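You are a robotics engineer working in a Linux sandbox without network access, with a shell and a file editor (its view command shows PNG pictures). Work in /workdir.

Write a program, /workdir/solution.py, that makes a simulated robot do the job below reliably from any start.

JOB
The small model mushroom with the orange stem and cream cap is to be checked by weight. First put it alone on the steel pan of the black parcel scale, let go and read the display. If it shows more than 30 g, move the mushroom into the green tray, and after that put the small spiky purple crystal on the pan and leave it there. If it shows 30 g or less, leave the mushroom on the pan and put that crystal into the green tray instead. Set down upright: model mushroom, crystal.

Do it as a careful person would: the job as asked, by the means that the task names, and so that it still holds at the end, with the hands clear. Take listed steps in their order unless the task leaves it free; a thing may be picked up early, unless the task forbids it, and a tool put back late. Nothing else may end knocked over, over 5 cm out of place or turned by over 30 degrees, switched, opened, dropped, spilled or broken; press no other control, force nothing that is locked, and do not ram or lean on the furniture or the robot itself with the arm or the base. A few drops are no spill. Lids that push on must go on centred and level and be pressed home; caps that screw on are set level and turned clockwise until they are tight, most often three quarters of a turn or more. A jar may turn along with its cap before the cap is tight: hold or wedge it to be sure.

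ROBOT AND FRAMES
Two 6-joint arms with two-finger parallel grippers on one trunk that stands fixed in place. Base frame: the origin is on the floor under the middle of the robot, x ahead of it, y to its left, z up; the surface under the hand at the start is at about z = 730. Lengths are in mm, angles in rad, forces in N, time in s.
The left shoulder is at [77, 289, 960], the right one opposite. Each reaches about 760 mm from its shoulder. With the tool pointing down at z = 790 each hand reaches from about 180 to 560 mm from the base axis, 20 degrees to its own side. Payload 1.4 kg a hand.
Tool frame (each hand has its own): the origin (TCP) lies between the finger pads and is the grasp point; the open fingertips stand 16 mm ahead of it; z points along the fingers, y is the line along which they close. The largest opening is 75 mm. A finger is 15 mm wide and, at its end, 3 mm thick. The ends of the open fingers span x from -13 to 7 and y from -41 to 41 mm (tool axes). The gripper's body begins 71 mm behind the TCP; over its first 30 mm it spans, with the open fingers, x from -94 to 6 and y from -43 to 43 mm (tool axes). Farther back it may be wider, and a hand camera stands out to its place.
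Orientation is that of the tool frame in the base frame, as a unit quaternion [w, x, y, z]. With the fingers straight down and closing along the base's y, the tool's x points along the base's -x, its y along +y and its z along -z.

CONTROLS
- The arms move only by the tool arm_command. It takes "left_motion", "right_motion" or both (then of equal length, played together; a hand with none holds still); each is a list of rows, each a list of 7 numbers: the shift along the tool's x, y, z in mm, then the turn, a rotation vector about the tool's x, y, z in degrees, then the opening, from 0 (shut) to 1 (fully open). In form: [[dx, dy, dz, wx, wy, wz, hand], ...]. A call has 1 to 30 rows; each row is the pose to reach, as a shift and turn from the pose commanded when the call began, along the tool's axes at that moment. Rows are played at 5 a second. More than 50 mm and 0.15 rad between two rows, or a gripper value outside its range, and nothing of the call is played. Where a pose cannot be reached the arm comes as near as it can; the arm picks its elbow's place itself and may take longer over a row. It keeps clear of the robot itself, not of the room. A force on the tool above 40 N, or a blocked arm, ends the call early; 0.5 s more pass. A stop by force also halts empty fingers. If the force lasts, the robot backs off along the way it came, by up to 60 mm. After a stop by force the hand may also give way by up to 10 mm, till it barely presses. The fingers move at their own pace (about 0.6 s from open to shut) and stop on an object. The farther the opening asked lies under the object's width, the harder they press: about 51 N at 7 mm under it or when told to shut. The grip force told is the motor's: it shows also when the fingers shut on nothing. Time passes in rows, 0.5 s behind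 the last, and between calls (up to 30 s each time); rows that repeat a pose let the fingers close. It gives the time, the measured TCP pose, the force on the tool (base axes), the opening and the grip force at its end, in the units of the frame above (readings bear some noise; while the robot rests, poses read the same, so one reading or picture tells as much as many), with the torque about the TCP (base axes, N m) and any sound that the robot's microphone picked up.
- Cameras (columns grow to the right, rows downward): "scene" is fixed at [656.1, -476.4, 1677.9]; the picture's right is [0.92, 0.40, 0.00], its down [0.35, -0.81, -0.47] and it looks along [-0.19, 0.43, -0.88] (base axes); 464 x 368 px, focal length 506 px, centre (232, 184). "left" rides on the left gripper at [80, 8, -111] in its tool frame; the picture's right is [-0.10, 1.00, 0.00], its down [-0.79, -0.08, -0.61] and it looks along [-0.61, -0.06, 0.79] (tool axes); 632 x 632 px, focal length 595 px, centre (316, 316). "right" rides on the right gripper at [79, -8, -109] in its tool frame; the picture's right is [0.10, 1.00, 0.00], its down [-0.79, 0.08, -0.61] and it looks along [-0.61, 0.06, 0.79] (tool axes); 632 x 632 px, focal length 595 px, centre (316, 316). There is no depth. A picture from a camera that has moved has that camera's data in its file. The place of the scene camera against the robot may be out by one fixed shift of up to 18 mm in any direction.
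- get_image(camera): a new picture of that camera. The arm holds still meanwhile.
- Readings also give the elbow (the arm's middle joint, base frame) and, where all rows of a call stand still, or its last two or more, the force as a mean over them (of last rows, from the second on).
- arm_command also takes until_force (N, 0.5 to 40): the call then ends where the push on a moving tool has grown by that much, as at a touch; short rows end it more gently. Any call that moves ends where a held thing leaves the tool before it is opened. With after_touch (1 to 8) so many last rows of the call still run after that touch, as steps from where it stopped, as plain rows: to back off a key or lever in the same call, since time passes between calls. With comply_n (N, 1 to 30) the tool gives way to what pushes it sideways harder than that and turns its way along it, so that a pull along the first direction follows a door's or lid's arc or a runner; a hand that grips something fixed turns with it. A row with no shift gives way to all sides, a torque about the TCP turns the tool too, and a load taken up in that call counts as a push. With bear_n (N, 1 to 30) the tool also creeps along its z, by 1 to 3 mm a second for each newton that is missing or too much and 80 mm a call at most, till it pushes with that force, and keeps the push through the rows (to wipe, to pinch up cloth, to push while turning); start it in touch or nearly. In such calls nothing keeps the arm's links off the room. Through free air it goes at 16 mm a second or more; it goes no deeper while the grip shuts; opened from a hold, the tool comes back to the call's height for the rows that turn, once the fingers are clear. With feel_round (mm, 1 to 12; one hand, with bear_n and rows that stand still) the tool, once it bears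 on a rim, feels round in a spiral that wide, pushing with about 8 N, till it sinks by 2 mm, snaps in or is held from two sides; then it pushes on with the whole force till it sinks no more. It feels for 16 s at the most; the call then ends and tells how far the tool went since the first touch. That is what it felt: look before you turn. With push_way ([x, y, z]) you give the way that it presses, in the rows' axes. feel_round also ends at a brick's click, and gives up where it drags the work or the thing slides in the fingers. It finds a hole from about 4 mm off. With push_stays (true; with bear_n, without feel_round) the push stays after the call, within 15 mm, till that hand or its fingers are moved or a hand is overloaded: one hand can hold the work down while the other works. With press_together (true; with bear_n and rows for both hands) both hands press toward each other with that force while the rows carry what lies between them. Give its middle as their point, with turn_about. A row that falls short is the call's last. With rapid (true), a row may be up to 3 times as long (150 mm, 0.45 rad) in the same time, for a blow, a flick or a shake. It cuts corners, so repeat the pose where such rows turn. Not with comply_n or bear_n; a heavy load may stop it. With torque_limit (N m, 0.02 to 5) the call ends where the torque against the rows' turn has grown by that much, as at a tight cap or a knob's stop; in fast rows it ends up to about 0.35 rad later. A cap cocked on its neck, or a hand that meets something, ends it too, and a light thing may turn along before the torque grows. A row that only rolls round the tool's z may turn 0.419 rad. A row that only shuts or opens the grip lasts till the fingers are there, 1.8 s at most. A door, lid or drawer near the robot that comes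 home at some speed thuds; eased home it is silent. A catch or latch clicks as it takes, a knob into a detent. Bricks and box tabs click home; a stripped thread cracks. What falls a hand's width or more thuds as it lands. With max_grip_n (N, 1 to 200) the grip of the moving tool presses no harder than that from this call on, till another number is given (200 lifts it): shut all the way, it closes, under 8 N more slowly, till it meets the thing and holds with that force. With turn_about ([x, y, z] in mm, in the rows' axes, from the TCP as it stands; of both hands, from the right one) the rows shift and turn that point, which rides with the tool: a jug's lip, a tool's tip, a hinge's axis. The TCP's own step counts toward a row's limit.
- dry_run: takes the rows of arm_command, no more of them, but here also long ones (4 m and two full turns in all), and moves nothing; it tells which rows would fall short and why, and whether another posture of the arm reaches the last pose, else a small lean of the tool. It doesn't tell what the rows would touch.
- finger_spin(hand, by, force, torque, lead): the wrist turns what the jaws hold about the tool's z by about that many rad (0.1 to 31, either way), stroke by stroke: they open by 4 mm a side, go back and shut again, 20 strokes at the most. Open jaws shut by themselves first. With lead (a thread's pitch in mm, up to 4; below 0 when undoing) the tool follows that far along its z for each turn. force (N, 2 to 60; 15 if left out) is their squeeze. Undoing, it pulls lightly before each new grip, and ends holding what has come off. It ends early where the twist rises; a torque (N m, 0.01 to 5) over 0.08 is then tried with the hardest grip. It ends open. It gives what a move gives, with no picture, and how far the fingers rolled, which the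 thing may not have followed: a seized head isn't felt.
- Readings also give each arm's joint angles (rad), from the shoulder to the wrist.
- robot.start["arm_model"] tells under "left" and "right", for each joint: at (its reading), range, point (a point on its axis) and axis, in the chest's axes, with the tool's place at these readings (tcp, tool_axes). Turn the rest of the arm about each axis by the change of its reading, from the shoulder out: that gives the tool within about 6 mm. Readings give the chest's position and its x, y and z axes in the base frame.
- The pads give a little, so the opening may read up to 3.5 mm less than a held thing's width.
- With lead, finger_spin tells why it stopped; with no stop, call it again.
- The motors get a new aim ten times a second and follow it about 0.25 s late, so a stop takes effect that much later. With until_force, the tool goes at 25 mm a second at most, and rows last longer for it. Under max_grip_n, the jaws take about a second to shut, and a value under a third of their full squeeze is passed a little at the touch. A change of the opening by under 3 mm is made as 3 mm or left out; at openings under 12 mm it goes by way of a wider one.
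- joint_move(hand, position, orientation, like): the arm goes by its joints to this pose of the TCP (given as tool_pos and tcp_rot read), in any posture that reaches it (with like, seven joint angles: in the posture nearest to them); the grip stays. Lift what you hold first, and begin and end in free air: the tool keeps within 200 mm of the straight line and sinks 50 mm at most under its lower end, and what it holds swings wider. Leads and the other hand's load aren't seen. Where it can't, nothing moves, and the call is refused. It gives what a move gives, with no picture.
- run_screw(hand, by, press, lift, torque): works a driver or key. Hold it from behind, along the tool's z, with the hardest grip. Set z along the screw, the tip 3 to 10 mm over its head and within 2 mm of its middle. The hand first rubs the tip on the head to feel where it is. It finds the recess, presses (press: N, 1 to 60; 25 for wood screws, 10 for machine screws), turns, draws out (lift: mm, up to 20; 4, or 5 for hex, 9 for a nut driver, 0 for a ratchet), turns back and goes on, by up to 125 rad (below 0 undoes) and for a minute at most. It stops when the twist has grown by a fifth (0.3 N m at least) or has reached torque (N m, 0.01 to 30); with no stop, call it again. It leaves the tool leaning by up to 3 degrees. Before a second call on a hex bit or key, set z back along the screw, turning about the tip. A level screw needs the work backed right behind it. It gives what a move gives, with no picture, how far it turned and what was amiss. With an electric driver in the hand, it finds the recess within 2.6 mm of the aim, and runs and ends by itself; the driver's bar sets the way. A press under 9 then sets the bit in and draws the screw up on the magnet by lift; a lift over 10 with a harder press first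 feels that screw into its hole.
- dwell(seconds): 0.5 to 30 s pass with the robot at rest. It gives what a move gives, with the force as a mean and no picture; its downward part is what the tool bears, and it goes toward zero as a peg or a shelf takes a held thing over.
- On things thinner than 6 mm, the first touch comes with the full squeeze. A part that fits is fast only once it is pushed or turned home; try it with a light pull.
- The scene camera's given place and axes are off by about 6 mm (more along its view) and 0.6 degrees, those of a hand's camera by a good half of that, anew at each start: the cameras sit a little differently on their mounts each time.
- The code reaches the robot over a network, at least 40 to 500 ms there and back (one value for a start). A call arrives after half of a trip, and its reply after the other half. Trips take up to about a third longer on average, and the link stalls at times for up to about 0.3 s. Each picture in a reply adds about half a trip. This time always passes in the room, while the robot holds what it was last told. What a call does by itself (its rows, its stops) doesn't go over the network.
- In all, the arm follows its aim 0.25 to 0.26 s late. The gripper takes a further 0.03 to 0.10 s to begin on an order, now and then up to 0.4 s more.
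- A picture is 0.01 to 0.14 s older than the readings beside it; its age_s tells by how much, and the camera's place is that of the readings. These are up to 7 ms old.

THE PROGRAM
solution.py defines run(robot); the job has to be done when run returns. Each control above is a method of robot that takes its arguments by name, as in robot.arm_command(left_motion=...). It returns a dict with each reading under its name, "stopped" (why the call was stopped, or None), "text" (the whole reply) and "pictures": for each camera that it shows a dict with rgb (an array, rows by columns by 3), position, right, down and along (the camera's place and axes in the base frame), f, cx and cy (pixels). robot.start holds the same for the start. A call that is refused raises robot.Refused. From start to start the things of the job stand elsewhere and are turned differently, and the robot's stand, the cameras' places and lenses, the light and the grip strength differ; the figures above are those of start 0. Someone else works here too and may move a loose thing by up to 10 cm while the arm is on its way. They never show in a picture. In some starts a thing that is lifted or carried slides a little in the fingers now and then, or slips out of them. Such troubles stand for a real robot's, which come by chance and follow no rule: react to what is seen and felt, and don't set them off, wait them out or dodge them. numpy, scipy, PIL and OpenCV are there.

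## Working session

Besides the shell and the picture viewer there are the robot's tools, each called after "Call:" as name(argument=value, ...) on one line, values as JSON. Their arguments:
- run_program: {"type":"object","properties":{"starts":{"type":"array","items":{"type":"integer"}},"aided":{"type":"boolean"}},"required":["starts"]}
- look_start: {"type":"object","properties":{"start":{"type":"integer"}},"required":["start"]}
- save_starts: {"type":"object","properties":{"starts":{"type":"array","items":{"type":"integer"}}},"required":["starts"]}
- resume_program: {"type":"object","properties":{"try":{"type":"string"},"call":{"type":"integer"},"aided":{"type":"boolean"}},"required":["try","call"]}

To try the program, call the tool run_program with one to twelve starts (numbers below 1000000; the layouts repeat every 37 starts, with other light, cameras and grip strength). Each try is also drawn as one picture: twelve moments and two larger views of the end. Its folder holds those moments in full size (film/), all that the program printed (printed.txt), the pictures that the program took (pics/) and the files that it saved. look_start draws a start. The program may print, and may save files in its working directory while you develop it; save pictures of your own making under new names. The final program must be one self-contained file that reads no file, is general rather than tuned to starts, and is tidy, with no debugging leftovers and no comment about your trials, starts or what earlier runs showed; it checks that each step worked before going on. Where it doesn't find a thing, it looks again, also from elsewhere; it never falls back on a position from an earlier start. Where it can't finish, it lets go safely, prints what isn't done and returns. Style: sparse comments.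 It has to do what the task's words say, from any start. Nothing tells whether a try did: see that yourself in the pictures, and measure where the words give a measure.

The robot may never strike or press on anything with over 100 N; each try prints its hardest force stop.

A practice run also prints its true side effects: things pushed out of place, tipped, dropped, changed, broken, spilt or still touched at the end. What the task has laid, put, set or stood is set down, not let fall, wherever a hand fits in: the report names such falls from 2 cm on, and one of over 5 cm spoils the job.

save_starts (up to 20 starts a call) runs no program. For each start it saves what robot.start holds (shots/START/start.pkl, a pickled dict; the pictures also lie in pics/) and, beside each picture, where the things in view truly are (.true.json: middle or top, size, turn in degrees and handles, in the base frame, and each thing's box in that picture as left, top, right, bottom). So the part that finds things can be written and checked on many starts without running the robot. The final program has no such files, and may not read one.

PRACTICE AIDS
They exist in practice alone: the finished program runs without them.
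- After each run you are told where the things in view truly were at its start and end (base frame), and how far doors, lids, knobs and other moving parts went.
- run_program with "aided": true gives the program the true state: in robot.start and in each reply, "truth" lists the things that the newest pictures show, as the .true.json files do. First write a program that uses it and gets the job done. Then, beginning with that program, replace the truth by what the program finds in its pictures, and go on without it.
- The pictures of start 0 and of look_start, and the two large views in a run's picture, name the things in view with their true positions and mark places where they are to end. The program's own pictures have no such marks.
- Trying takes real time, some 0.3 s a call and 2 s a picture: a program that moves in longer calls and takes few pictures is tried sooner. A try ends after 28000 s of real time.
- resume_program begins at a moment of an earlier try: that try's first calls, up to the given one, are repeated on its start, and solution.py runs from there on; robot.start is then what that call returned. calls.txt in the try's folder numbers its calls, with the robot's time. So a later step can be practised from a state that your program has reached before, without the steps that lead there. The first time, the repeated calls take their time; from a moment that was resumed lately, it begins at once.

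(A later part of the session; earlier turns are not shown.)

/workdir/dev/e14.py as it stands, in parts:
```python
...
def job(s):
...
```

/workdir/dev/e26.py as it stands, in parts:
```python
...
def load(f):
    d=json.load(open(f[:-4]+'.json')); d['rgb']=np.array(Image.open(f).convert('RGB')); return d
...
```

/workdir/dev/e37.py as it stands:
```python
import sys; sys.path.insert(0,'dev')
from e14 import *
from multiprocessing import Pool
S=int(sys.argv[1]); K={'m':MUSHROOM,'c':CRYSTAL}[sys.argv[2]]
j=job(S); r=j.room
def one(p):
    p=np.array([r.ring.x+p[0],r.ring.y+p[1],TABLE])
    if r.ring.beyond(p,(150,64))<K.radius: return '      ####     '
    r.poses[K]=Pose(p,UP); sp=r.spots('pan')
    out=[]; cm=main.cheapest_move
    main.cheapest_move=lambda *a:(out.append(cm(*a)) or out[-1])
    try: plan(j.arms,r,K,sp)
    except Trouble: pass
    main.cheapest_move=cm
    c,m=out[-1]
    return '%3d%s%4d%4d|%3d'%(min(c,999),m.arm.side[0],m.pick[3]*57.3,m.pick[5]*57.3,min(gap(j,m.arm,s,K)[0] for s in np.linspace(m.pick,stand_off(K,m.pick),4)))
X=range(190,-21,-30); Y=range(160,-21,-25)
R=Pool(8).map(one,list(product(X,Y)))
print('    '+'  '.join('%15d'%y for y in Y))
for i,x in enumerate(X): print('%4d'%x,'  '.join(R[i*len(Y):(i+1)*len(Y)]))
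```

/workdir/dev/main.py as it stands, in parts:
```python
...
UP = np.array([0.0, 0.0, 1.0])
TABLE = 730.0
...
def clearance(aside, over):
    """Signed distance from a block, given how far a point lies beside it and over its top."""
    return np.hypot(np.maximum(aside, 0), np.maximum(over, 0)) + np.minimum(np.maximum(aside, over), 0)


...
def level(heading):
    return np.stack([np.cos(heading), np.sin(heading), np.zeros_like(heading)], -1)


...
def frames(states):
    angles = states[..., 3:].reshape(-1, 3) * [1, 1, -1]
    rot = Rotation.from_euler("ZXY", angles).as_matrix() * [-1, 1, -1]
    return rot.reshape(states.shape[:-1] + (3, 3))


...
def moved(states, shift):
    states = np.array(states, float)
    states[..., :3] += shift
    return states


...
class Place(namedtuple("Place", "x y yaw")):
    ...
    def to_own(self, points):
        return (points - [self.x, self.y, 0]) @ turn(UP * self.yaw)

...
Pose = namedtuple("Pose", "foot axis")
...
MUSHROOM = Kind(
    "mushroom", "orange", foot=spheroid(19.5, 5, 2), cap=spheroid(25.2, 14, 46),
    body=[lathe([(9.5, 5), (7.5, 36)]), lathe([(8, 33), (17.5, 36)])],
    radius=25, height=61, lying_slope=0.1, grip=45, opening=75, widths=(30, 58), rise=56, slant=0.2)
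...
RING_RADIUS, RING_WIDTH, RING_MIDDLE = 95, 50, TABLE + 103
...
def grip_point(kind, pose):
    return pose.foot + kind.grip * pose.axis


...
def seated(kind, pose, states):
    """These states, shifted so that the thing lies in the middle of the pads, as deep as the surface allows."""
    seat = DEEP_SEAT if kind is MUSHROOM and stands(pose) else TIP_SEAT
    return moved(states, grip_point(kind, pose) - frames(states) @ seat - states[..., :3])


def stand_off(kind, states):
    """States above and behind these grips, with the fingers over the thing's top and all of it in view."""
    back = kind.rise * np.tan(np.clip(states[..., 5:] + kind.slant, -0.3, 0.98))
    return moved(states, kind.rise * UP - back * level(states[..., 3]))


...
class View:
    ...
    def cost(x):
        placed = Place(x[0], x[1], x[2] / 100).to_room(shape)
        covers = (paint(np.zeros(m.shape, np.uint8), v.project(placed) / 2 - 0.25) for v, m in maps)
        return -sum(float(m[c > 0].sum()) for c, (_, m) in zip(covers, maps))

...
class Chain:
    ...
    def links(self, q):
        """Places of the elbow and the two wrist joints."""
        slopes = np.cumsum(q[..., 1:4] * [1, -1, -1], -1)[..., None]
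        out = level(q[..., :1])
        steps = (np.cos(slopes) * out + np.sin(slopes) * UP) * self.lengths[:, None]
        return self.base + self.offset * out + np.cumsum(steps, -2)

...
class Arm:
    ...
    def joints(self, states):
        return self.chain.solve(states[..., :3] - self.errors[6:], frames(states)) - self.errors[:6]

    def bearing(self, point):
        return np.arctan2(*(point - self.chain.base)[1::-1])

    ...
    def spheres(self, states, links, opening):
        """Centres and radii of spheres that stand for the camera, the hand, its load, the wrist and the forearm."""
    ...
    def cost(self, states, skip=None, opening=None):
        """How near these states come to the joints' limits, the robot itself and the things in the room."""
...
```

```bash
cd /workdir && cat dev/e14.py | cut -c1-220; time python3 dev/e37.py 6 m; python3 - <<'EOF'
# observed displacements of the mushroom/crystal on the table
import glob,re,numpy as np
for f in sorted(glob.glob('/workdir/runs/*/log.txt')):
    seen={'mushroom':[], 'crystal':[]}; sc=None
    for l in open(f):
        m=re.search(r'survey \[(.*?)\]',l)
        if m and sc is None:
            try: sc=np.array(m[1].split(),float)[:2]
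            except: pass
        if ' grip 0 ' in l: break
        m=re.search(r'candidates (\w+) \[array\(\[(.*?)\]',l)
        if m: seen[m[1]].append(np.array(m[2].split(','),float)[:2])
    for k,v in seen.items():
        if v and sc is not None and np.linalg.norm(v[-1]-v[0])>25:
            d=v[-1]-v[0]; print(f[14:-8],k[0],'rel ring',np.round(v[0]-sc-[0,-455]),np.round(v[-1]-sc-[0,-455]),'len %.0f dir %.0f'%(np.linalg.norm(d),np.degrees(np.arctan2(d[1],d[0]))))
EOF
```

```text
from e6 import *
def job(s):
    class R: start=pickle.load(open(f'shots/{s}/start.pkl','rb'))
    j=Job(R); T={}
    for c in ('scene','left','right'):
        for t in json.load(open(f'shots/{s}/pics/000_{c}.true.json'))['things']: T.setdefault(t['name'],t)
    r=j.room; r.scale=Place(*T['parcel scale']['centre'][:2],0.); r.tray=Place(*T['finished parts tray']['centre'][:2],np.radians(T['finished parts tray']['yaw']))
    r.ring=Place(r.scale.x,r.scale.y-455,np.radians(38)); r.unknown_below=TABLE
    for k in (MUSHROOM,CRYSTAL): r.poses[k]=Pose(np.r_[T['model '+k.name]['centre'][:2],TABLE],UP)
    r.map_clutter([View(R.start['pictures']['scene'])]); return j
def gap(j,a,st,k):
    S={}; j.room.risk=lambda c,r,skip=None:S.update(c=c,r=r) or 0
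    a.cost(st,k,k.opening); del j.room.risk
    own=j.room.ring.to_own(S['c']); g=np.hypot(np.maximum(np.hypot(own[:,0],own[:,2]-RING_MIDDLE)-95,0),np.maximum(abs(own[:,1])-25,0))-S['r']; return int(g.min()),int(g.argmin())
D=[1,1,1,57.3,57.3,57.3]
if __name__=='__main__':
  for s in range(27):
    j=job(s); sp=j.room.spots('pan')
    c,m=cheapest_move(j.arms,MUSHROOM,[j.room.poses[MUSHROOM]]+[Pose(p,UP) for p,_ in sp],[np.inf]+[c for _,c in sp])
    print(s,round(c,1),m.arm.side,np.int32(m.pick*D),gap(j,m.arm,m.pick,MUSHROOM),gap(j,m.arm,stand_off(MUSHROOM,m.pick),MUSHROOM))
                160              135              110               85               60               35               10              -15
 190   7r -23  35| 63   12r -38  40| 60    8r -15  30| 24   12r  69  45| 14   11r  66  45| 19    8r  51  40| 15    7r  49  40| 30    6r  34  35| 32
 160   6r -10  30| 37    6r -37  35| 41    7r -40  30| 24   14r -55  35| 19   22r  42  15| 11   35r  39  15|  0   16r  61  40| 10    8r  46  35| 23
 130   6r  -9  35| 26    7r -49  30| 26   13r -52  35| 10   42r -67  50|  0   53r  54   5| -2   71r  39   5| -6   55r -63   5| -3   21r  71  55| 12
 100   7r -33  35| 26   17l -69  55| 32   39r  98 -10|  6   80r  70  -5| -1  122r  -7   0|-13  127r -47  -5|-10        ####        45r -91 -15|  5
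  70   8r  -7  35| 18   13l -83  55| 49   25r  99 -25| 17   62r  83 -25| -2        ####             ####             ####             ####     
  40   7r -43  40| 36    8r -46  45| 27   14l -49  50| 18        ####             ####             ####             ####             ####     
  10   8r  32  25| 31   10l -50  40| 40    8l -51  45| 30   12r -52  50| 19        ####             ####             ####             ####     
 -20  10r   8  35| 40    8r  17  50| 29   11l -66  45| 37   11l -42  50| 29   15r -55  50| 14        ####             ####             ####     
009_start2 m rel ring [ 81. 168.] [ 78. 256.] len 88 dir 92
009_start4 m rel ring [107. 124.] [169. 192.] len 91 dir 48
015_start24 m rel ring [128. 166.] [ 59. 202.] len 78 dir 152
022_start56 m rel ring [ 50. 128.] [137. 154.] len 91 dir 17
022_start58 m rel ring [ 89. 238.] [ 60. 149.] len 94 dir -108
022_start60 m rel ring [136. 156.] [133. 223.] len 67 dir 93
028_start85 m rel ring [125. 150.] [146. 223.] len 76 dir 74
028_start87 m rel ring [126. 203.] [167. 268.] len 77 dir 57
028_start88 m rel ring [ 78. 206.] [127. 232.] len 55 dir 28
028_start91 m rel ring [116. 161.] [122. 105.] len 57 dir -84
037_start113 m rel ring [ 73. 161.] [ 40. 104.] len 66 dir -119
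038_start154 m rel ring [114. 149.] [ 30. 138.] len 85 dir -173
038_start84 m rel ring [144.  69.] [ 60. 111.] len 95 dir 153
039_start160 m rel ring [ 56. 123.] [114.  88.] len 68 dir -31
039_start275 m rel ring [ 77. 194.] [ 74. 274.] len 80 dir 92
041_start227 m rel ring [113. 128.] [23. 99.] len 95 dir -162
046_start227 m rel ring [113. 128.] [150. 182.] len 65 dir 55
046_start383 m rel ring [133. 207.] [135. 308.] len 101 dir 89
real	0m17.123s
user	0m32.354s
sys	0m0.198s
```

```bash
cd /workdir && grep -h "find_outline Place" runs/0[34]*/log.txt | sed 's/.*) \[//; s/\]//' | python3 -c "
import sys,numpy as np
a=np.array([l.split() for l in sys.stdin],float); a[:,2]=(a[:,2]+90)%180-90; a=a[abs(a[:,1])<60]
print(len(a),a.mean(0),a.std(0),abs(a).max(0))"
cat > dev/e38.py <<'EOF'
import sys; sys.path.insert(0,'dev')
from e14 import *
j=job(int(sys.argv[1])); r=j.room; K=MUSHROOM
print(r.ring)
def ringgap(a,st,op):
    c,rad=a.spheres(st,a.chain.links(a.joints(st)),op)
    own=r.ring.to_own(c)
    g=clearance(np.hypot(own[...,0],own[...,2]-RING_MIDDLE)-95,abs(own[...,1])-25)-rad
    return g.min(-1),g.argmin(-1)
H=np.radians(np.arange(-140,141,5)); T=np.radians(np.arange(-30,61,5))
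def best(p,seat,op,along):
    pose=Pose(np.array([r.ring.x+p[0],r.ring.y+p[1],TABLE]),UP); r.poses[K]=pose
    out=[]
    for a in j.arms:
        st=np.zeros((len(H)*len(T),6)); st[:,[3,5]]=list(product(H+a.bearing(pose.foot),T))
        st[:,:3]=grip_point(K,pose)-frames(st)@np.array(seat,float)
        so=stand_off(K,st)
        ring,r.ring=r.ring,None
        c=a.cost(st,K,op)+0.5*a.cost(so,K,op); r.ring=ring
        g,i=ringgap(a,np.linspace(st,so,4),op); w=g.argmin(0); i=i[w,np.arange(len(w))]; g=g.min(0)
        k=np.argmax(np.where(c<6,np.minimum(g,25)-0.3*c,-99))
        if c[k]<6: out.append((g[k],a.side[0],st[k,3]*57.3,st[k,5]*57.3,i[k],w[k]))
    return '%3d%s%5d%4d s%2d.%d'%max(out) if out else ' '*19
P=[(106,73),(130,85),(100,85),(100,110),(70,110),(70,90),(130,60),(115,55),(130,35),(160,35),(130,10),(160,60),(100,-15)]
V=[([-12,0,-7],75),([-12,0,-7],62),([-6,0,3],75),([-6,0,3],62),([-4,0,8],60)]
print(' '*20,V)
for p in P: print('%10s'%(p,),np.int32(r.ring.to_own(np.array([r.ring.x+p[0],r.ring.y+p[1],0]))[:2]),' | '.join(best(p,s,o,0) for s,o in V))
EOF
python3 dev/e38.py 6
```

```text
35 [-1.70857143 -1.43428571 -2.46571429] [3.98987085 2.793865   2.23695493] [10.4  6.9  6.4]
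Place(x=450.0, y=-315.0, yaw=np.float64(0.6632251157578453))
                     [([-12, 0, -7], 75), ([-12, 0, -7], 62), ([-6, 0, 3], 75), ([-6, 0, 3], 62), ([-4, 0, 8], 60)]
 (106, 73) [128  -7]  -8r   96 -30 s18.1 |  -5r   96 -30 s19.0 |  -4r   61   0 s 1.0 |   0r  101 -30 s18.1 |   1r  101 -30 s18.0
 (130, 85) [154 -13]   0r   57  10 s 1.0 |   7r  112 -30 s19.0 |   6r   62  10 s 1.0 |  10r  112 -30 s19.0 |  17r  107 -30 s19.0
 (100, 85) [131   5]  -3r   73  -5 s14.3 |   1r   98 -30 s18.0 |   0r   98 -25 s14.3 |   5r   98 -25 s14.3 |   7r  103 -30 s14.2
(100, 110) [146  25]  13r  100 -25 s14.2 |  17r  100 -25 s14.3 |  20r  100 -25 s14.2 |  23r  100 -25 s14.2 |  26r  105 -30 s14.2
 (70, 110) [122  43]  18r   96 -30 s14.0 |  17r   96 -30 s14.0 |  26r   96 -30 s14.0 |  25r   96 -30 s14.0 |  25r  101 -25 s14.0
  (70, 90) [110  27]   3r   94 -25 s14.0 |   2r   94 -25 s14.0 |  11r   94 -25 s14.0 |  11r   89 -25 s 0.0 |  11r   94 -25 s14.0
 (130, 60) [139 -32]  -2r   44  10 s19.3 |   0r   54   5 s19.2 |   2r   44  10 s 1.0 |   2r   44  10 s 1.0 |   4r   49  10 s18.3
 (115, 55) [124 -27]  -9r   44   5 s18.3 |  -7r   54   0 s18.3 |  -3r  -15   5 s 1.0 |  -4r  -15   5 s27.3 |  -1r   49   5 s17.3
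 (130, 35) [123 -52]  -2r  -37   5 s 3.2 |  -2r  -37   5 s28.3 |  -2r  -32  10 s 3.2 |   0r  -97 -30 s27.0 |   3r  -97 -30 s27.0
 (160, 35) [147 -70]   5r   32  15 s19.3 |  10r   72  30 s20.0 |  12r   32  15 s 0.3 |  12r   32  15 s19.3 |  14r   72  60 s22.0
 (130, 10) [108 -72]   5r -100 -30 s26.0 |  11r -100 -30 s27.0 |  10r -100 -30 s23.1 |  15r -100 -30 s26.0 |  18r -100 -30 s25.0
 (160, 60) [163 -51]  11r   39  15 s 0.0 |  15r  114 -30 s19.0 |  12r  -65  55 s30.0 |  18r  -65  55 s30.0 |  20r  -65  55 s30.0
(100, -15) [ 69 -73]   4r  -88 -15 s 0.0 |   8r  -93 -15 s 0.0 |   9r  -93 -15 s 0.0 |  12r -103 -25 s 0.0 |  15r -103 -30 s23.0
```

```bash
cd /workdir && python3 - <<'EOF'
s=open('dev/e38.py').read()
s=s.replace("T=np.radians(np.arange(-30,61,5))","T=np.radians([-60,-55,-50,-45,*np.arange(-5,61,5)])")
s=s.replace("so=stand_off(K,st)","so=np.where(st[:,5:]<-0.7,moved(st,K.rise*UP+115*level(st[:,3])),stand_off(K,st))")
s=s.replace("np.linspace(st,so,4)","np.linspace(st,so,6)")
s=s.replace("'%3d%s%5d%4d s%2d.%d'%max(out)","'%3d%s%5d%4d s%2d.%d c%d'%max(out)").replace("i[k],w[k]))","i[k],w[k],c[k]))")
s=s.replace(",([-4,0,8],60)]","]").replace("62","66")
open('dev/e38.py','w').write(s)
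EOF
for s in 6 26 24 0; do python3 dev/e38.py $s; done; python3 - <<'EOF'
import json,collections
c=collections.Counter()
for s in range(27):
    for t in json.load(open(f'/workdir/shots/{s}/pics/000_scene.true.json'))['things']:
        if t['name']=='parcel scale': c[tuple(t['centre'][:2])]+=1; print(s,t['centre'][:2],end='; ')
print(c)
EOF
```

```text
Place(x=450.0, y=-315.0, yaw=np.float64(0.6632251157578453))
                     [([-12, 0, -7], 75), ([-12, 0, -7], 66), ([-6, 0, 3], 75), ([-6, 0, 3], 66)]
 (106, 73) [128  -7]  -9r   61   0 s18.5 c1 |  -5r  111 -45 s18.0 c4 |  -4r   61   0 s 1.0 c3 |  -3r   66   0 s19.2 c2
 (130, 85) [154 -13]   0r   57  10 s 1.0 c1 |   7r  117 -50 s19.0 c5 |   6r   62  10 s 1.0 c2 |  10r  117 -45 s19.0 c5
 (100, 85) [131   5]  -3r   73  -5 s14.5 c2 |  -3r   73  -5 s17.5 c2 |  -1r   73   0 s17.5 c1 |   0r   78  -5 s14.5 c3
(100, 110) [146  25]   7r   90  -5 s14.5 c1 |   7r   90  -5 s 0.0 c1 |  10r   90  -5 s 0.0 c1 |  12r   95  -5 s14.5 c1
 (70, 110) [122  43]   5r  111  -5 s14.5 c0 |   3r  111  -5 s14.5 c0 |  10r  111  -5 s 0.0 c0 |  10r  111  -5 s 0.0 c0
  (70, 90) [110  27]  -2r   99  -5 s 1.0 c0 |  -3r   99  -5 s14.5 c0 |   1r  104  -5 s14.5 c0 |   0r  104  -5 s14.5 c0
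 (130, 60) [139 -32]  -3r   44  10 s19.4 c1 |   0r   54   5 s19.3 c5 |   2r   44  10 s 1.0 c1 |   2r   44  10 s 1.0 c1
 (115, 55) [124 -27]  -9r   44   5 s18.5 c1 |  -9r   44   5 s18.5 c1 |  -3r  -15   5 s 1.0 c2 |  -3r  -15   5 s 1.0 c2
 (130, 35) [123 -52]  -1r  -37   5 s 3.3 c4 |  -1r  -37   5 s28.5 c4 |  -2r  -32  10 s 3.3 c1 |  -2r  -32  10 s28.5 c1
 (160, 35) [147 -70]   5r -107 -45 s28.0 c3 |   9r -107 -45 s28.0 c3 |  12r   32  15 s 0.5 c3 |  14r -112 -55 s28.0 c1
 (130, 10) [108 -72]   5r -110 -55 s27.0 c1 |   8r -110 -55 s27.0 c1 |   8r -110 -55 s26.0 c1 |  11r -110 -55 s26.0 c1
 (160, 60) [163 -51]  11r   39  15 s 0.0 c3 |  16r  114 -45 s19.0 c5 |  12r  119 -55 s19.0 c3 |  16r  119 -55 s19.0 c4
(100, -15) [ 69 -73]   0r  -83  -5 s28.5 c0 |   3r -118 -50 s25.0 c1 |   5r -108 -45 s23.0 c1 |   8r -108 -45 s23.0 c1
Place(x=500.0, y=-315.0, yaw=np.float64(0.6632251157578453))
                     [([-12, 0, -7], 75), ([-12, 0, -7], 66), ([-6, 0, 3], 75), ([-6, 0, 3], 66)]
 (106, 73) [128  -7] -11r  116 -45 s18.0 c2 |  -7r  121 -55 s18.0 c2 | -10r  121 -55 s18.0 c2 |  -6r  121 -55 s18.0 c2
 (130, 85) [154 -13]   1r  122 -55 s19.0 c3 |   5r  122 -55 s19.0 c3 |   7r  122 -55 s19.0 c3 |  10r  122 -55 s19.0 c3
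 (100, 85) [131   5]  -7r  117 -50 s18.0 c3 |  -4r  117 -50 s18.0 c3 |   0r  117 -45 s18.0 c5 |   0r  122 -55 s18.0 c4
(100, 110) [146  25] -10r   24  15 s28.5 c1 |  -7r  -45  35 s30.0 c1 |  -5r   19  15 s28.4 c1 |  -1r  -60  45 s31.0 c4
 (70, 110) [122  43]   5r  110  -5 s 0.0 c2 |   4r  110  -5 s14.5 c2 |   8r  115  -5 s14.5 c1 |   8r  110  -5 s 0.0 c2
  (70, 90) [110  27]  -2r   98  -5 s 1.0 c2 |  -2r   98  -5 s 1.0 c2 |   2r  103  -5 s14.5 c2 |   0r  103  -5 s14.5 c2
 (130, 60) [139 -32] -12r  119 -55 s19.0 c3 |  -7r  119 -55 s19.0 c3 | -10r  119 -55 s19.0 c3 |  -6r  119 -55 s19.0 c3
 (115, 55) [124 -27] -20r    4  15 s 2.0 c2 | -20r    4  15 s 2.0 c2 | -12r  119 -55 s18.0 c2 | -12r  119 -55 s19.0 c2
 (130, 35) [123 -52] -14r -112 -55 s28.0 c2 | -10r -112 -55 s28.0 c2 | -10r -112 -55 s27.0 c2 |  -6r -112 -55 s27.0 c2
 (160, 35) [147 -70]   0r   61  50 s21.1 c3 |   3r   61  50 s21.1 c3 |   0r   61  55 s20.0 c1 |   4r   61  55 s20.0 c1
 (130, 10) [108 -72]   2r -115 -55 s27.0 c2 |   6r -115 -55 s27.0 c2 |   5r -115 -55 s26.0 c2 |  10r -115 -55 s26.0 c2
 (160, 60) [163 -51]  -9r   64  50 s20.1 c3 |  -5r   64  50 s20.1 c3 |  -5r  -45  50 s28.2 c5 |   0r  -45  45 s28.2 c5
(100, -15) [ 69 -73]   0r -118 -50 s25.0 c1 |   3r -118 -50 s25.0 c1 |   4r -113 -45 s23.0 c2 |   8r -113 -45 s23.0 c2
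Place(x=400.0, y=-365.0, yaw=np.float64(0.6632251157578453))
                     [([-12, 0, -7], 75), ([-12, 0, -7], 66), ([-6, 0, 3], 75), ([-6, 0, 3], 66)]
 (106, 73) [128  -7]  -5r   61  -5 s 1.0 c0 |  -4r   66  -5 s18.4 c1 |  -1r   66  -5 s14.5 c0 |   0r   66  -5 s14.5 c0
 (130, 85) [154 -13]  16r  107 -55 s19.0 c4 |  19r  107 -55 s19.0 c3 |  20r   72  -5 s19.1 c0 |  24r  107 -50 s19.0 c2
 (100, 85) [131   5]  -2r   72  -5 s14.5 c0 |  -3r   72  -5 s17.5 c0 |   6r  102 -45 s17.0 c5 |   9r  102 -45 s17.0 c5
(100, 110) [146  25]   7r   90  -5 s14.5 c0 |   8r    5  -5 s28.2 c0 |  14r  -69  55 s31.0 c3 |  16r  -69  55 s31.0 c3
 (70, 110) [122  43]  13r  -73  45 s31.0 c5 |  11r  -73  45 s31.0 c5 |  24l  -78  55 s24.0 c5 |  24l  -78  55 s24.0 c5
  (70, 90) [110  27]  -2r   98  -5 s 1.0 c1 |  -2r   98  -5 s 1.0 c1 |   1r  103  -5 s14.5 c0 |   0r  103  -5 s14.5 c0
 (130, 60) [139 -32]  10r   54  -5 s14.5 c1 |  11r   54  -5 s14.5 c0 |  12r   59  -5 s14.5 c0 |  14r   59  -5 s14.5 c0
 (115, 55) [124 -27]  -2r   48  -5 s 1.0 c2 |  -2r   48  -5 s 1.0 c3 |   1r   53  -5 s14.5 c1 |   2r   53  -5 s14.5 c2
 (130, 35) [123 -52]   6r   36  -5 s14.5 c2 |   6r   36  -5 s14.5 c3 |   9r  -48  -5 s 0.0 c2 |   9r  -48  -5 s 0.0 c2
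 (160, 35) [147 -70]  25r   36   0 s 0.3 c3 |  25r   36   0 s 0.3 c3 |  25r   36   5 s 0.3 c1 |  25r   36   5 s 0.3 c1
 (130, 10) [108 -72]  11r  -66  -5 s28.5 c0 |  12r  -66  -5 s28.5 c0 |  17r  -66  -5 s28.5 c0 |  18r  -66  -5 s 0.0 c0
 (160, 60) [163 -51]  28r   54   0 s19.3 c2 |  25r   49   5 s19.4 c0 |  28r   54   5 s19.3 c0 |  26r   59   5 s19.3 c0
(100, -15) [ 69 -73]  -1r  -80  -5 s 0.0 c0 |   3r -115 -45 s23.0 c3 |   4r  -85  -5 s28.5 c0 |   8r -110 -45 s23.0 c2
Place(x=450.0, y=-415.0, yaw=np.float64(0.6632251157578453))
                     [([-12, 0, -7], 75), ([-12, 0, -7], 66), ([-6, 0, 3], 75), ([-6, 0, 3], 66)]
 (106, 73) [128  -7]  -3r  100 -50 s18.0 c4 |   0r  100 -50 s18.0 c3 |   1r  105 -55 s18.0 c2 |   4r  105 -55 s18.0 c1
 (130, 85) [154 -13]  16r  106 -55 s19.0 c3 |  19r  106 -55 s19.0 c3 |  22r  106 -55 s18.0 c4 |  25r  106 -50 s19.0 c3
 (100, 85) [131   5]   2r  101 -50 s17.0 c2 |   5r  101 -50 s18.0 c2 |   6r  101 -45 s17.0 c3 |   9r  101 -45 s17.0 c2
(100, 110) [146  25]  10r  -80  50 s31.0 c5 |  21r  104 -45 s17.0 c5 |  20r  -75  55 s31.0 c2 |  21r  -75  55 s31.0 c1
 (70, 110) [122  43]  25r  -80  50 s24.0 c2 |  24r  -80  50 s31.0 c2 |  26r  -80  50 s24.0 c2 |  25r  -80  50 s24.0 c2
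  (70, 90) [110  27]   9r  -83  50 s24.0 c4 |   9r  -83  50 s24.0 c4 |  11r  -88  45 s 9.0 c4 |   9r  -88  45 s31.0 c4
 (130, 60) [139 -32]   2r   48   5 s18.5 c5 |   2r  103 -50 s19.0 c3 |   6r  103 -55 s19.0 c5 |   9r  103 -55 s19.0 c5
 (115, 55) [124 -27]  -5r   48   0 s18.5 c5 |  -4r   48   0 s18.5 c5 |  -3r  103 -55 s18.0 c3 |   0r  103 -55 s19.0 c3
 (130, 35) [123 -52]  -7r   31  10 s18.5 c1 |  -8r  -28  10 s 3.4 c1 |  -2r  -33  10 s 3.3 c2 |  -3r  -33  10 s28.5 c2
 (160, 35) [147 -70]   4r  -78  45 s29.0 c3 |   8r  -78  45 s29.0 c3 |   6r  -78  55 s30.0 c3 |  10r  -78  55 s30.0 c3
 (130, 10) [108 -72]  -2r -121 -55 s28.0 c2 |   1r -121 -55 s28.0 c2 |   1r -121 -55 s28.0 c3 |   5r -121 -55 s28.0 c3
 (160, 60) [163 -51]  16r  109 -45 s19.0 c5 |  20r  109 -45 s19.0 c5 |  22r  109 -55 s19.0 c5 |  25r  109 -50 s19.0 c4
(100, -15) [ 69 -73]  -2r -119 -45 s28.0 c2 |   2r -119 -45 s28.0 c2 |   2r -119 -45 s28.0 c5 |   6r -119 -45 s28.0 c5
0 [450.0, 40.0]; 1 [450.0, 90.0]; 2 [450.0, 90.0]; 3 [450.0, 90.0]; 4 [400.0, 90.0]; 5 [450.0, 90.0]; 6 [450.0, 140.0]; 7 [400.0, 90.0]; 8 [400.0, 90.0]; 9 [500.0, 90.0]; 10 [400.0, 90.0]; 11 [400.0, 140.0]; 12 [400.0, 90.0]; 13 [400.0, 90.0]; 14 [450.0, 90.0]; 15 [450.0, 40.0]; 16 [400.0, 90.0]; 17 [450.0, 40.0]; 18 [450.0, 40.0]; 19 [450.0, 40.0]; 20 [450.0, 140.0]; 21 [450.0, 140.0]; 22 [450.0, 140.0]; 23 [400.0, 140.0]; 24 [400.0, 90.0]; 25 [450.0, 90.0]; 26 [500.0, 140.0]; Counter({(400.0, 90.0): 8, (450.0, 90.0): 6, (450.0, 40.0): 5, (450.0, 140.0): 4, (400.0, 140.0): 2, (500.0, 90.0): 1, (500.0, 140.0): 1})
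```

```bash
cd /workdir && cat > dev/e38.py <<'EOF'
import sys; sys.path.insert(0,'dev')
from e14 import *
j=job(int(sys.argv[1])); r=j.room; K=MUSHROOM
print(r.ring[:2])
def ringgap(a,st,op):
    c,rad=a.spheres(st,a.chain.links(a.joints(st)),op)
    own=r.ring.to_own(c)
    g=clearance(np.hypot(own[...,0],own[...,2]-RING_MIDDLE)-95,abs(own[...,1])-25)-rad
    return g.min(-1),g.argmin(-1)
H=np.radians(np.arange(-100,101,12.5)); T=np.radians(np.arange(10,61,5))
def best(p,seat,op,B):
    pose=Pose(np.array([r.ring.x+p[0],r.ring.y+p[1],TABLE]),UP); r.poses[K]=pose
    out=[]
    for a in j.arms:
        st=np.zeros((len(H)*len(T)*len(B),6)); st[:,3:]=list(product(H+a.bearing(pose.foot),B,T))
        st[:,:3]=grip_point(K,pose)-frames(st)@np.array(seat,float)
        so=stand_off(K,st)
        ring,r.ring=r.ring,None
        c=a.cost(st,K,op)+0.5*a.cost(so,K,op); r.ring=ring
        g,i=ringgap(a,np.linspace(st,so,6),op); w=g.argmin(0); i=i[w,np.arange(len(w))]; g=g.min(0)
        k=np.argmax(np.where(c<8,np.minimum(g,25)-0.3*c,-99))
        if c[k]<8: out.append((g[k],a.side[0],*st[k,3:]*57.3,i[k],w[k],c[k]))
    return '%3d%s%4d%4d%3d s%2d.%d c%d'%max(out) if out else ' '*24
P=[(106,73),(130,85),(100,85),(100,110),(70,90),(130,60),(115,55),(130,35),(160,35),(130,10),(100,-15)]
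V=[([-12,0,-7],75,[0]),([-12,0,-7],75,[0,-.2,.2,-.35,.35]),([-12,0,-7],75,[0,-.25,.25,-.5,.5]),([-6,0,3],75,[0,-.2,.2,-.35,.35])]
for p in P: print('%10s'%(p,),' | '.join(best(p,*v) for v in V))
EOF
for s in 6 26 24 0; do python3 dev/e38.py $s; done
```

```text
(450.0, -315.0)
 (106, 73) -16r  56   0 10 s18.5 c0 |  -9r  19 -20 10 s27.5 c0 |  -8r  19 -14 10 s 0.0 c0 |  -2r  44  11 10 s 0.0 c3
 (130, 85)   0r  57   0 10 s 1.0 c1 |   8r   7 -20 10 s27.5 c1 |   9r   7 -28 10 s26.5 c2 |  13r   7 -20 10 s23.5 c2
 (100, 85) -14r  70   0 10 s 5.1 c0 |  -8r  58  11 10 s18.5 c3 |  -3r  33 -28 10 s27.5 c0 |  12l -72  20 60 s31.0 c3
(100, 110)  -6r  23   0 10 s 0.0 c0 |  32l -83  20 55 s31.0 c4 |  33l -83  28 55 s10.0 c3 |  35l -83  20 55 s24.0 c2
  (70, 90)  -5r -78   0 40 s31.0 c5 |  16l -86  20 55 s24.0 c2 |  15l -98  28 55 s22.0 c5 |  22l -98  20 60 s24.0 c6
 (130, 60)  -1r  42   0 10 s 0.0 c0 |  -1r  42   0 10 s 0.0 c0 |   4r   4 -28 10 s27.5 c2 |   1r   4 -20 15 s 0.0 c0
 (115, 55) -15r  42   0 10 s18.5 c0 |  -5r   4 -20 10 s28.5 c0 |  -3r  17 -28 10 s 0.0 c0 |  -1r   4 -20 10 s27.5 c0
 (130, 35) -10r -35   0 10 s 3.3 c0 |  -6r -10 -20 15 s 3.2 c0 |  -6r   2 -28 15 s 0.0 c1 |   0r -10 -20 15 s 1.0 c1
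 (160, 35)   1r  64   0 40 s20.1 c0 |  10r  64  11 50 s19.0 c3 |   3r  39 -14 10 s19.5 c0 |  13r  64  11 55 s20.0 c2
 (130, 10)  -6r -50   0 10 s 0.0 c1 |   4r  61  11 50 s18.0 c0 |   5r  61  14 50 s17.0 c0 |   6r  61  11 55 s17.0 c0
(100, -15)  -6r  71   0 55 s22.0 c4 |   1r  59  11 50 s16.0 c0 |   1r  59  14 45 s16.0 c0 |   5r  59  20 55 s14.0 c1
(500.0, -315.0)
 (106, 73) -20r  56   0 15 s 5.2 c6 | -10r  18 -20 10 s27.5 c2 |  -7r  18 -14 10 s 0.0 c4 | -10r  18 -11 15 s 0.0 c0
 (130, 85)  -4r -55   0 40 s30.0 c4 |  -4r -55   0 40 s30.0 c4 |   4r  19 -28 15 s 0.0 c3 |   1r   7 -20 20 s27.5 c6
 (100, 85) -18r  19   0 15 s 3.2 c0 |  -5r -80  20 45 s31.0 c7 |  -3r  32 -28 10 s27.5 c0 |  -1r -67  20 55 s31.0 c7
(100, 110) -11r  22   0 15 s28.5 c1 |  10r -77  20 45 s31.0 c7 |  12r  34 -28 10 s27.5 c0 |  14r -65  20 55 s31.0 c2
  (70, 90) -16r -66   0 40 s31.0 c5 |  -2r -79  20 40 s10.0 c5 |  -6r -79  14 40 s10.0 c4 |   0r -79  20 40 s10.0 c3
 (130, 60) -17r -57   0 40 s29.0 c2 | -10r   4 -20 20 s28.5 c2 | -10r   4 -14 20 s 3.2 c1 |  -6r   4 -20 20 s28.4 c3
 (115, 55) -20r   4   0 15 s 2.0 c2 | -11r   4 -20 15 s 3.1 c5 |  -2r  16 -28 10 s 0.0 c5 | -13r  16 -20 15 s 0.0 c0
 (130, 35) -20r  64   0 50 s21.0 c0 | -14r  52  20 50 s19.0 c2 | -12r   2 -28 20 s 3.2 c3 | -12r  52  20 55 s18.0 c1
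 (160, 35)   0r  64   0 55 s21.0 c7 |   0r  64   0 55 s21.0 c7 |   0r  64   0 55 s21.0 c7 |   1r  51  11 55 s19.0 c1
 (130, 10) -12r  62   0 45 s22.1 c1 |   1r  49  20 50 s18.0 c2 |   0r  49  14 45 s19.0 c1 |   5r  49  20 55 s17.0 c1
(100, -15) -12r  59   0 55 s22.0 c3 |   1r  59  11 50 s16.0 c1 |   1r  59  14 50 s16.0 c3 |   4r  59  11 55 s16.0 c1
(400.0, -365.0)
 (106, 73) -13r  51   0 10 s 1.0 c0 |  -5r  38  20 10 s18.5 c0 |  -3r  38  28 10 s18.5 c4 |   0r  38  20 10 s 0.0 c0
 (130, 85)   1r -72   0 50 s31.0 c5 |  10r  52  11 10 s18.5 c0 |  13r  14 -28 10 s27.5 c0 |  18r -60 -20 45 s28.0 c6
 (100, 85) -12r  65   0 10 s 5.1 c0 |  -6r  52  11 10 s 2.0 c0 |  -2r  40  28 10 s 4.3 c2 |   0r -72 -11 45 s30.0 c4
(100, 110)   8r -69   0 55 s31.0 c7 |  24l -76  20 55 s31.0 c2 |  27l -76  28 55 s31.0 c2 |  29l -76  20 55 s31.0 c1
  (70, 90)  -1r -84   0 40 s 9.0 c5 |  14l -79  20 55 s24.0 c3 |  15l -92  28 55 s22.0 c2 |  18l -92  20 55 s24.0 c2
 (130, 60)  -6r  49   0 10 s19.4 c0 |   5r  36  20 10 s18.5 c1 |   5r  36  14 10 s18.5 c0 |  12r  36  20 10 s18.5 c3
 (115, 55) -15r  -1   0 10 s 1.0 c0 |  -5r  11 -20 10 s 0.0 c0 |  -4r  11 -28 10 s28.4 c0 |   0r  36  20 10 s17.5 c0
 (130, 35)  -8r -28   0 10 s 3.4 c0 |   2r -16 -20 10 s28.5 c0 |   0r -16 -28 10 s28.5 c0 |   4r  21  20 10 s 0.5 c0
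 (160, 35)  13r  34   0 10 s18.5 c0 |  15r  34  11 10 s18.5 c2 |  13r  34   0 10 s18.5 c0 |  22r  34  11 10 s18.5 c4
 (130, 10)  -8r -56   0 10 s28.5 c0 |   4r  55  20 45 s16.1 c6 |   2r  55  14 40 s18.0 c7 |   7r  55  20 40 s17.0 c4
(100, -15)  -9r  64   0 55 s22.0 c5 |   1r  52  20 20 s16.0 c2 |   2r  64  14 45 s15.0 c7 |   4r  52  20 30 s16.0 c0
(450.0, -415.0)
 (106, 73) -16r   7   0 10 s 3.1 c0 |  -5r -67 -20 45 s27.0 c7 | -10r  20 -28 10 s27.5 c0 |   1r -79  20 55 s31.0 c1
 (130, 85)   3r -78   0 50 s31.0 c5 |  11r -65 -11 40 s29.0 c7 |  10r   9 -28 10 s26.5 c0 |  12r   9 -20 10 s 0.0 c0
 (100, 85)  -6r -78   0 55 s31.0 c6 |   0r -78  20 50 s31.0 c1 |  -2r  33 -28 10 s27.5 c0 |  12r -78  20 55 s31.0 c1
(100, 110)  14r -75   0 55 s31.0 c6 |  18r -63 -20 40 s26.0 c2 |  18r -75  28 50 s10.0 c5 |  28r -75  20 55 s31.0 c2
  (70, 90)   1r -90   0 40 s 9.0 c2 |  12r -78  20 50 s10.0 c7 |   9r -78  14 50 s10.0 c7 |  10r -78  20 50 s24.0 c6
 (130, 60)  -2r  43   0 10 s19.4 c1 |   0r -68 -11 55 s29.0 c5 |   5r   6 -28 10 s27.5 c0 |   4r  -6 -20 10 s27.5 c2
 (115, 55) -15r  -6   0 10 s 3.3 c0 |  -4r   5 -20 10 s 3.1 c0 |  -6r  18 -28 10 s 0.0 c0 |   0r   5 -20 10 s27.5 c0
 (130, 35)  -9r -33   0 10 s 3.3 c1 |  -1r -21 -11 10 s 3.3 c3 |   4r  -8 -28 10 s28.5 c3 |  -1r  -8 -20 15 s 1.0 c0
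 (160, 35)   1r -70   0 40 s29.1 c1 |   2r  41 -11 10 s19.5 c1 |   1r  41 -14 10 s19.5 c0 |  13r -70 -11 55 s29.0 c6
 (130, 10)  -8r -48   0 10 s 0.0 c2 |  -1r  51  11 45 s19.0 c1 |   0r  51  14 50 s18.0 c1 |   1r  51  11 50 s19.0 c1
(100, -15) -11r  60   0 55 s22.0 c4 |   0r  47  20 50 s16.0 c3 |   0r  47  14 35 s19.0 c1 |   3r  47  20 55 s16.0 c4
```

```bash
cd /workdir && cat > dev/e38.py <<'EOF'
import sys; sys.path.insert(0,'dev')
from e14 import *
j=job(int(sys.argv[1])); r=j.room; K=MUSHROOM
print(r.ring[:2])
def rg(c):
    own=r.ring.to_own(c)
    return clearance(np.hypot(own[...,0],np.maximum(own[...,2]-RING_MIDDLE,-70))-95,abs(own[...,1])-25)
def ringgap(a,st,op):
    c,rad=a.spheres(st,a.chain.links(a.joints(st)),op)
    g=rg(c)-rad
    return g.min(-1),g.argmin(-1)
def so2(kind,states):
    back = kind.rise * np.tan(np.clip(states[..., 5:] + kind.slant, -0.3, 0.98))
    aside = kind.rise * np.tan(states[..., 4:5])
    return moved(states, kind.rise * UP - back * level(states[..., 3]) - aside*level(states[...,3]+np.pi/2))
H=np.radians(np.arange(-100,101,12.5)); T=np.radians(np.arange(0,61,5))
def best(p,L,op,B):
    pose=Pose(np.array([r.ring.x+p[0],r.ring.y+p[1],TABLE]),UP); r.poses[K]=pose
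    out=[]
    for a in j.arms:
        w=np.array(list(product(H+a.bearing(pose.foot),B,T,L)))
        st=np.zeros((len(w),6)); st[:,3:]=w[:,:3]
        st=seated(K,pose,st); st[:,:3]-=frames(st)[:,:,2]*w[:,3:]
        so=so2(K,st)
        ring,r.ring=r.ring,None
        c=a.cost(st,K,op)+0.5*a.cost(so,K,op); r.ring=ring
        eye=so[:,:3]+frames(so)@a.eye
        sight=rg(np.linspace(eye,pose.foot,12)[1:-1]).min(0)
        c[sight<8]=99
        g,i=ringgap(a,np.linspace(st,so,6),op); v=g.argmin(0); i=i[v,np.arange(len(v))]; g=g.min(0)
        k=np.argmax(np.where(c<8,np.minimum(g,25)-0.3*c,-99))
        if c[k]<8: out.append((g[k],a.side[0],*st[k,3:]*57.3,w[k,3],i[k],v[k],c[k]))
    return '%3d%s%4d%4d%3d %2d s%2d.%d c%d'%max(out) if out else ' '*27
P=[(106,73),(130,85),(100,85),(100,110),(70,90),(130,60),(115,55),(130,35),(160,35),(130,10),(100,-15)]
V=[([0],75,[0]),([0],75,[0,-.35,.35]),([0,10],75,[0,-.35,.35]),([0,10],75,[0,-.25,.25,-.5,.5]),([0,10],66,[0,-.25,.25,-.5,.5])]
for p in P: print('%10s'%(p,),' | '.join(best(p,*v) for v in V))
EOF
for s in 6 26 24 0; do python3 dev/e38.py $s; done
```

```text
(450.0, -315.0)
 (106, 73) -13r  69   0  0  0 s18.5 c1 |  -6r   6 -20  5  0 s23.5 c1 |  -5r   6 -20  5 10 s23.5 c1 |   4l -72  28 60 10 s10.0 c6 |   4r  19 -28  0 10 s23.5 c1
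 (130, 85)   0r  57   0 10  0 s 1.0 c1 |  14r   7 -20 10  0 s 0.0 c1 |  16r   7 -20 10 10 s23.5 c1 |  22r   7 -28 10 10 s23.5 c2 |  23r   7 -28 10 10 s23.5 c2
 (100, 85) -14r  83   0  0  0 s18.5 c0 |   1r  20 -20  0  0 s23.5 c0 |   2r  20 -20  0 10 s23.5 c1 |  24l -84  28 60 10 s24.0 c5 |  27l -84  28 60 10 s24.0 c5
(100, 110)   3r  85   0  0  0 s 0.0 c1 |  32l -83  20 55  0 s31.0 c4 |  37l -83  20 55 10 s24.0 c3 |  33l -83  28 50 10 s10.0 c3 |  33l -83  28 50 10 s10.0 c2
  (70, 90)  -5r -78   0 40  0 s31.0 c5 |   8l -86  20 55  0 s24.0 c2 |  16l -86  20 50 10 s24.0 c3 |  22l -98  28 55 10 s24.0 c5 |  21l -98  28 55 10 s24.0 c4
 (130, 60)  -1r  42   0 10  0 s 0.0 c0 |  -1r  42   0 10  0 s 0.0 c0 |  -1r  42   0 10 10 s 0.0 c0 |   7r   4 -28 10 10 s23.5 c1 |   9r   4 -28 10 10 s23.5 c1
 (115, 55)  -7r  42   0  5  0 s18.5 c1 |  -7r  42   0  5  0 s18.5 c1 |  -7r  42   0  5 10 s 0.0 c1 |  -7r  42   0  5 10 s 0.0 c1 |  -7r  42   0  5 10 s 0.0 c1
 (130, 35)  -6r  39   0  5  0 s18.5 c5 |  -6r  39   0  5  0 s18.5 c5 |  -5r  39   0  5 10 s17.5 c5 |  -2r  14  28 15 10 s19.2 c2 |  -2r  14  28 15 10 s 0.0 c2
 (160, 35)   1r  64   0 40  0 s20.1 c0 |   5r  52  20 45  0 s19.0 c2 |   8r  52  20 45 10 s19.0 c2 |  10r  27  28 30 10 s19.1 c2 |  13r  27  28 30 10 s19.1 c2
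 (130, 10)  -3r -63   0  5  0 s28.5 c3 |   2r  49  20 40  0 s18.0 c0 |   4r  49  20 40 10 s17.0 c0 |   7r  61  14 55 10 s17.0 c1 |  11r  61  14 55 10 s17.0 c1
(100, -15)  -6r  71   0 55  0 s22.0 c4 |   1r   8  20  5  0 s19.0 c3 |   3r  46  20 30 10 s16.0 c0 |   5r  59  14 45 10 s16.0 c0 |   9r  59  14 45 10 s16.0 c0
(500.0, -315.0)
 (106, 73) -29r -56   0 30  0 s29.0 c1 | -16r   6 -20 15  0 s28.2 c1 | -10r -68  20 55 10 s31.0 c6 |  -7r -68  28 55 10 s31.0 c5 |  -6r   6 -28 15 10 s23.5 c2
 (130, 85)  -4r -55   0 40  0 s30.0 c4 |   2r   7 -20 20  0 s28.3 c2 |   4r   7 -20 20 10 s28.2 c2 |  12r   7 -28 20 10 s28.1 c3 |  13r   7 -28 20 10 s28.2 c3
 (100, 85) -27r -55   0 35  0 s30.0 c1 |  -5r  19 -20 10  0 s26.5 c1 |   1r -67  20 55 10 s31.0 c6 |   4r -67  28 55 10 s31.0 c5 |   3r  32 -28  5  0 s23.5 c0
(100, 110) -11r  22   0 15  0 s28.5 c1 |  10r  22 -20 10  0 s27.5 c2 |  17r -65  20 55 10 s31.0 c2 |  19r -65  28 55 10 s31.0 c2 |  18r  34 -28  5  0 s23.5 c1
  (70, 90) -16r -66   0 40  0 s31.0 c5 |  -2r -79  20 40  0 s10.0 c5 |   4r -79  20 40 10 s10.0 c4 |   0r -79  14 40 10 s10.0 c3 |   0r -79  14 40 10 s10.0 c3
 (130, 60) -17r -57   0 40  0 s29.0 c2 | -13r -45 -20 55  0 s28.0 c3 | -13r -45 -20 55  0 s28.0 c3 | -10r  -7 -28 30 10 s28.1 c0 |  -7r -32 -28 45 10 s28.0 c2
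 (115, 55) -27r  41   0 20  0 s 5.3 c1 | -22r  -8 -20 20  0 s28.3 c3 | -19r -45 -20 55 10 s29.0 c5 | -19r  -8 -28 25 10 s28.1 c1 | -17r  -8 -28 25 10 s28.0 c1
 (130, 35) -20r  64   0 50  0 s21.0 c0 | -14r  52  20 50  0 s19.0 c4 | -13r  52  20 55 10 s18.0 c1 | -12r  39  28 45 10 s19.0 c2 |  -8r  39  28 45 10 s19.0 c2
 (160, 35)   0r  64   0 55  0 s21.0 c7 |   0r  64   0 55  0 s21.0 c7 |   0r  64   0 55 10 s21.0 c3 |   2r  51  14 55 10 s19.0 c3 |   7r  51  14 55 10 s19.0 c3
 (130, 10) -12r  62   0 45  0 s22.1 c1 |   1r  49  20 50  0 s18.0 c3 |   4r  49  20 55 10 s17.0 c1 |   4r  37  28 45 10 s19.0 c2 |   8r  37  28 45 10 s19.0 c2
(100, -15) -12r  59   0 55  0 s22.0 c3 |   0r  46  20 50  0 s16.0 c0 |   2r  46  20 50 10 s16.0 c0 |   2r  21  28 30 10 s14.0 c0 |   6r  21  28 30 10 s14.0 c0
(400.0, -365.0)
 (106, 73) -16r  76   0  0  0 s18.5 c2 |  -4r   1 -20  0  0 s28.0 c3 |  -1r  13 -20  0 10 s23.5 c1 |   2r  13 -28  0 10 s23.4 c0 |   4r  13 -28  0 10 s23.4 c1
 (130, 85)  11r  64   0  0  0 s 1.0 c0 |  18r   2 -20  5  0 s28.1 c0 |  22r   2 -20  0 10 s 0.0 c0 |  25r   2 -28  5 10 s23.4 c0 |  28r   2 -28  5 10 s23.4 c0
 (100, 85) -18r  90   0  0  0 s18.5 c1 |   0r  15 -20  0  0 s23.5 c4 |   4r  27 -20  0 10 s 0.0 c1 |  25l -90  28 60 10 s24.0 c6 |  28l -90  28 60 10 s24.0 c6
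(100, 110)   8r -69   0 55  0 s31.0 c7 |  24l -76  20 55  0 s31.0 c2 |  32l -76  20 55 10 s31.0 c1 |  36l -76  28 55 10 s31.0 c0 |  34l -76  28 55 10 s31.0 c0
  (70, 90)  -1r -84   0 40  0 s 9.0 c5 |   5l -79  20 55  0 s24.0 c3 |  19l -92  20 55 10 s24.0 c2 |  24l-104  28 55 10 s22.0 c2 |  22l-104  28 55 10 s22.0 c2
 (130, 60)   5r  49   0  0  0 s 1.0 c0 |   5r  49   0  0  0 s 1.0 c0 |   7r  49   0  0 10 s 1.0 c0 |  14r   0 -28  0 10 s23.4 c2 |  16r   0 -28  0 10 s23.4 c2
 (115, 55)  -5r  48   0  0  0 s18.5 c1 |  -5r  48   0  0  0 s18.5 c1 |  -5r  23  20  5 10 s 0.0 c0 |  -1r  -1 -28  0 10 s23.4 c0 |   1r  -1 -28  0 10 s23.3 c0
 (130, 35)   1r  33   0  0  0 s 0.3 c1 |   4r -28 -20  5  0 s27.5 c5 |   4r -28 -20  5  0 s27.5 c5 |   7r -16 -28  5  0 s26.5 c4 |   7r -16 -28  5  0 s23.5 c3
 (160, 35)  20r  34   0  0  0 s 0.3 c3 |  20r  34   0  0  0 s 0.3 c3 |  21r  46   0  0 10 s17.5 c3 |  21r -28 -28 20 10 s28.1 c2 |  22r  21  28 20 10 s19.2 c1
 (130, 10)   0r -69   0  0  0 s28.5 c0 |   4r  55  20 50  0 s18.0 c7 |   3r -56   0  0 10 s 0.0 c0 |  10r   5  28  5  0 s 0.0 c5 |  11r  18  28 15 10 s19.0 c1
(100, -15)  -9r  64   0 55  0 s22.0 c5 |   0r  52  20 30  0 s16.0 c3 |   4r  52  20 35 10 s16.0 c1 |   4r   2  28  5 10 s14.0 c0 |   8r  52  14 40 10 s16.0 c0
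(450.0, -415.0)
 (106, 73) -14r  70   0  0  0 s18.5 c0 |  -3r   7 -20  0  0 s23.5 c1 |   3r -79  20 55 10 s31.0 c1 |   3r  20 -28  0 10 s23.5 c0 |   4r  20 -28  0 10 s23.5 c0
 (130, 85)   3r -78   0 50  0 s31.0 c5 |  13r  -3 -20 10  0 s28.0 c1 |  14r   9 -20 10 10 s 0.0 c0 |  25r   9 -28  5 10 s23.4 c1 |  26r   9 -28  5 10 s 0.0 c1
 (100, 85)  -6r -78   0 55  0 s31.0 c6 |   1r  21 -20  0  0 s23.5 c0 |  14r -78  20 55 10 s31.0 c2 |  14r -78  28 55 10 s10.0 c2 |  14r -78  28 55 10 s10.0 c2
(100, 110)  14r -75   0 55  0 s31.0 c6 |  18r  24 -20  0  0 s23.5 c0 |  31r -75  20 55 10 s31.0 c3 |  26r -75  28 50 10 s10.0 c1 |  25r -75  28 50 10 s31.0 c1
  (70, 90)   1r -90   0 40  0 s 9.0 c2 |   6r -78  20 50  0 s24.0 c7 |  12r -78  20 50 10 s24.0 c5 |  12r -78  28 50 10 s24.0 c5 |  12r -78  14 50 10 s24.0 c5
 (130, 60)   0r  43   0  5  0 s 1.0 c7 |   1r  -6 -20 10  0 s28.2 c1 |   2r  -6 -20 10 10 s23.5 c1 |  10r   6 -28  5 10 s 0.0 c1 |  10r   6 -28  5 10 s 0.0 c1
 (115, 55)  -8r  43   0  5  0 s18.5 c1 |  -8r  43   0  5  0 s18.5 c1 |  -7r  43   0  5 10 s18.5 c1 |   0r   5 -28  0 10 s23.4 c3 |   0r   5 -28  0 10 s23.4 c3
 (130, 35) -12r  28   0 10  0 s 0.5 c1 | -12r  28   0 10  0 s 0.5 c1 |  -8r -21 -20 15 10 s28.3 c1 |  -2r -21 -28 15 10 s23.5 c7 |   0r -21 -28 15 10 s28.1 c7
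 (160, 35)   1r -70   0 40  0 s29.1 c1 |   1r -70   0 40  0 s29.1 c1 |   7r -33 -20 25 10 s28.2 c6 |  11r -33 -28 30 10 s28.1 c7 |  14r -33 -28 30 10 s28.1 c6
 (130, 10) -11r  63   0 45  0 s22.1 c1 |  -3r  38  20 40  0 s19.0 c1 |   0r  38  20 40 10 s19.0 c1 |   1r  38  28 55 10 s19.0 c2 |   7r  51  14 55 10 s18.0 c6
(100, -15) -11r  60   0 55  0 s22.0 c4 |  -2r  35  20 30  0 s19.0 c2 |   0r  35  20 30 10 s19.0 c4 |   2r  22  28 30 10 s14.0 c1 |   6r  35  28 50 10 s14.0 c0
```

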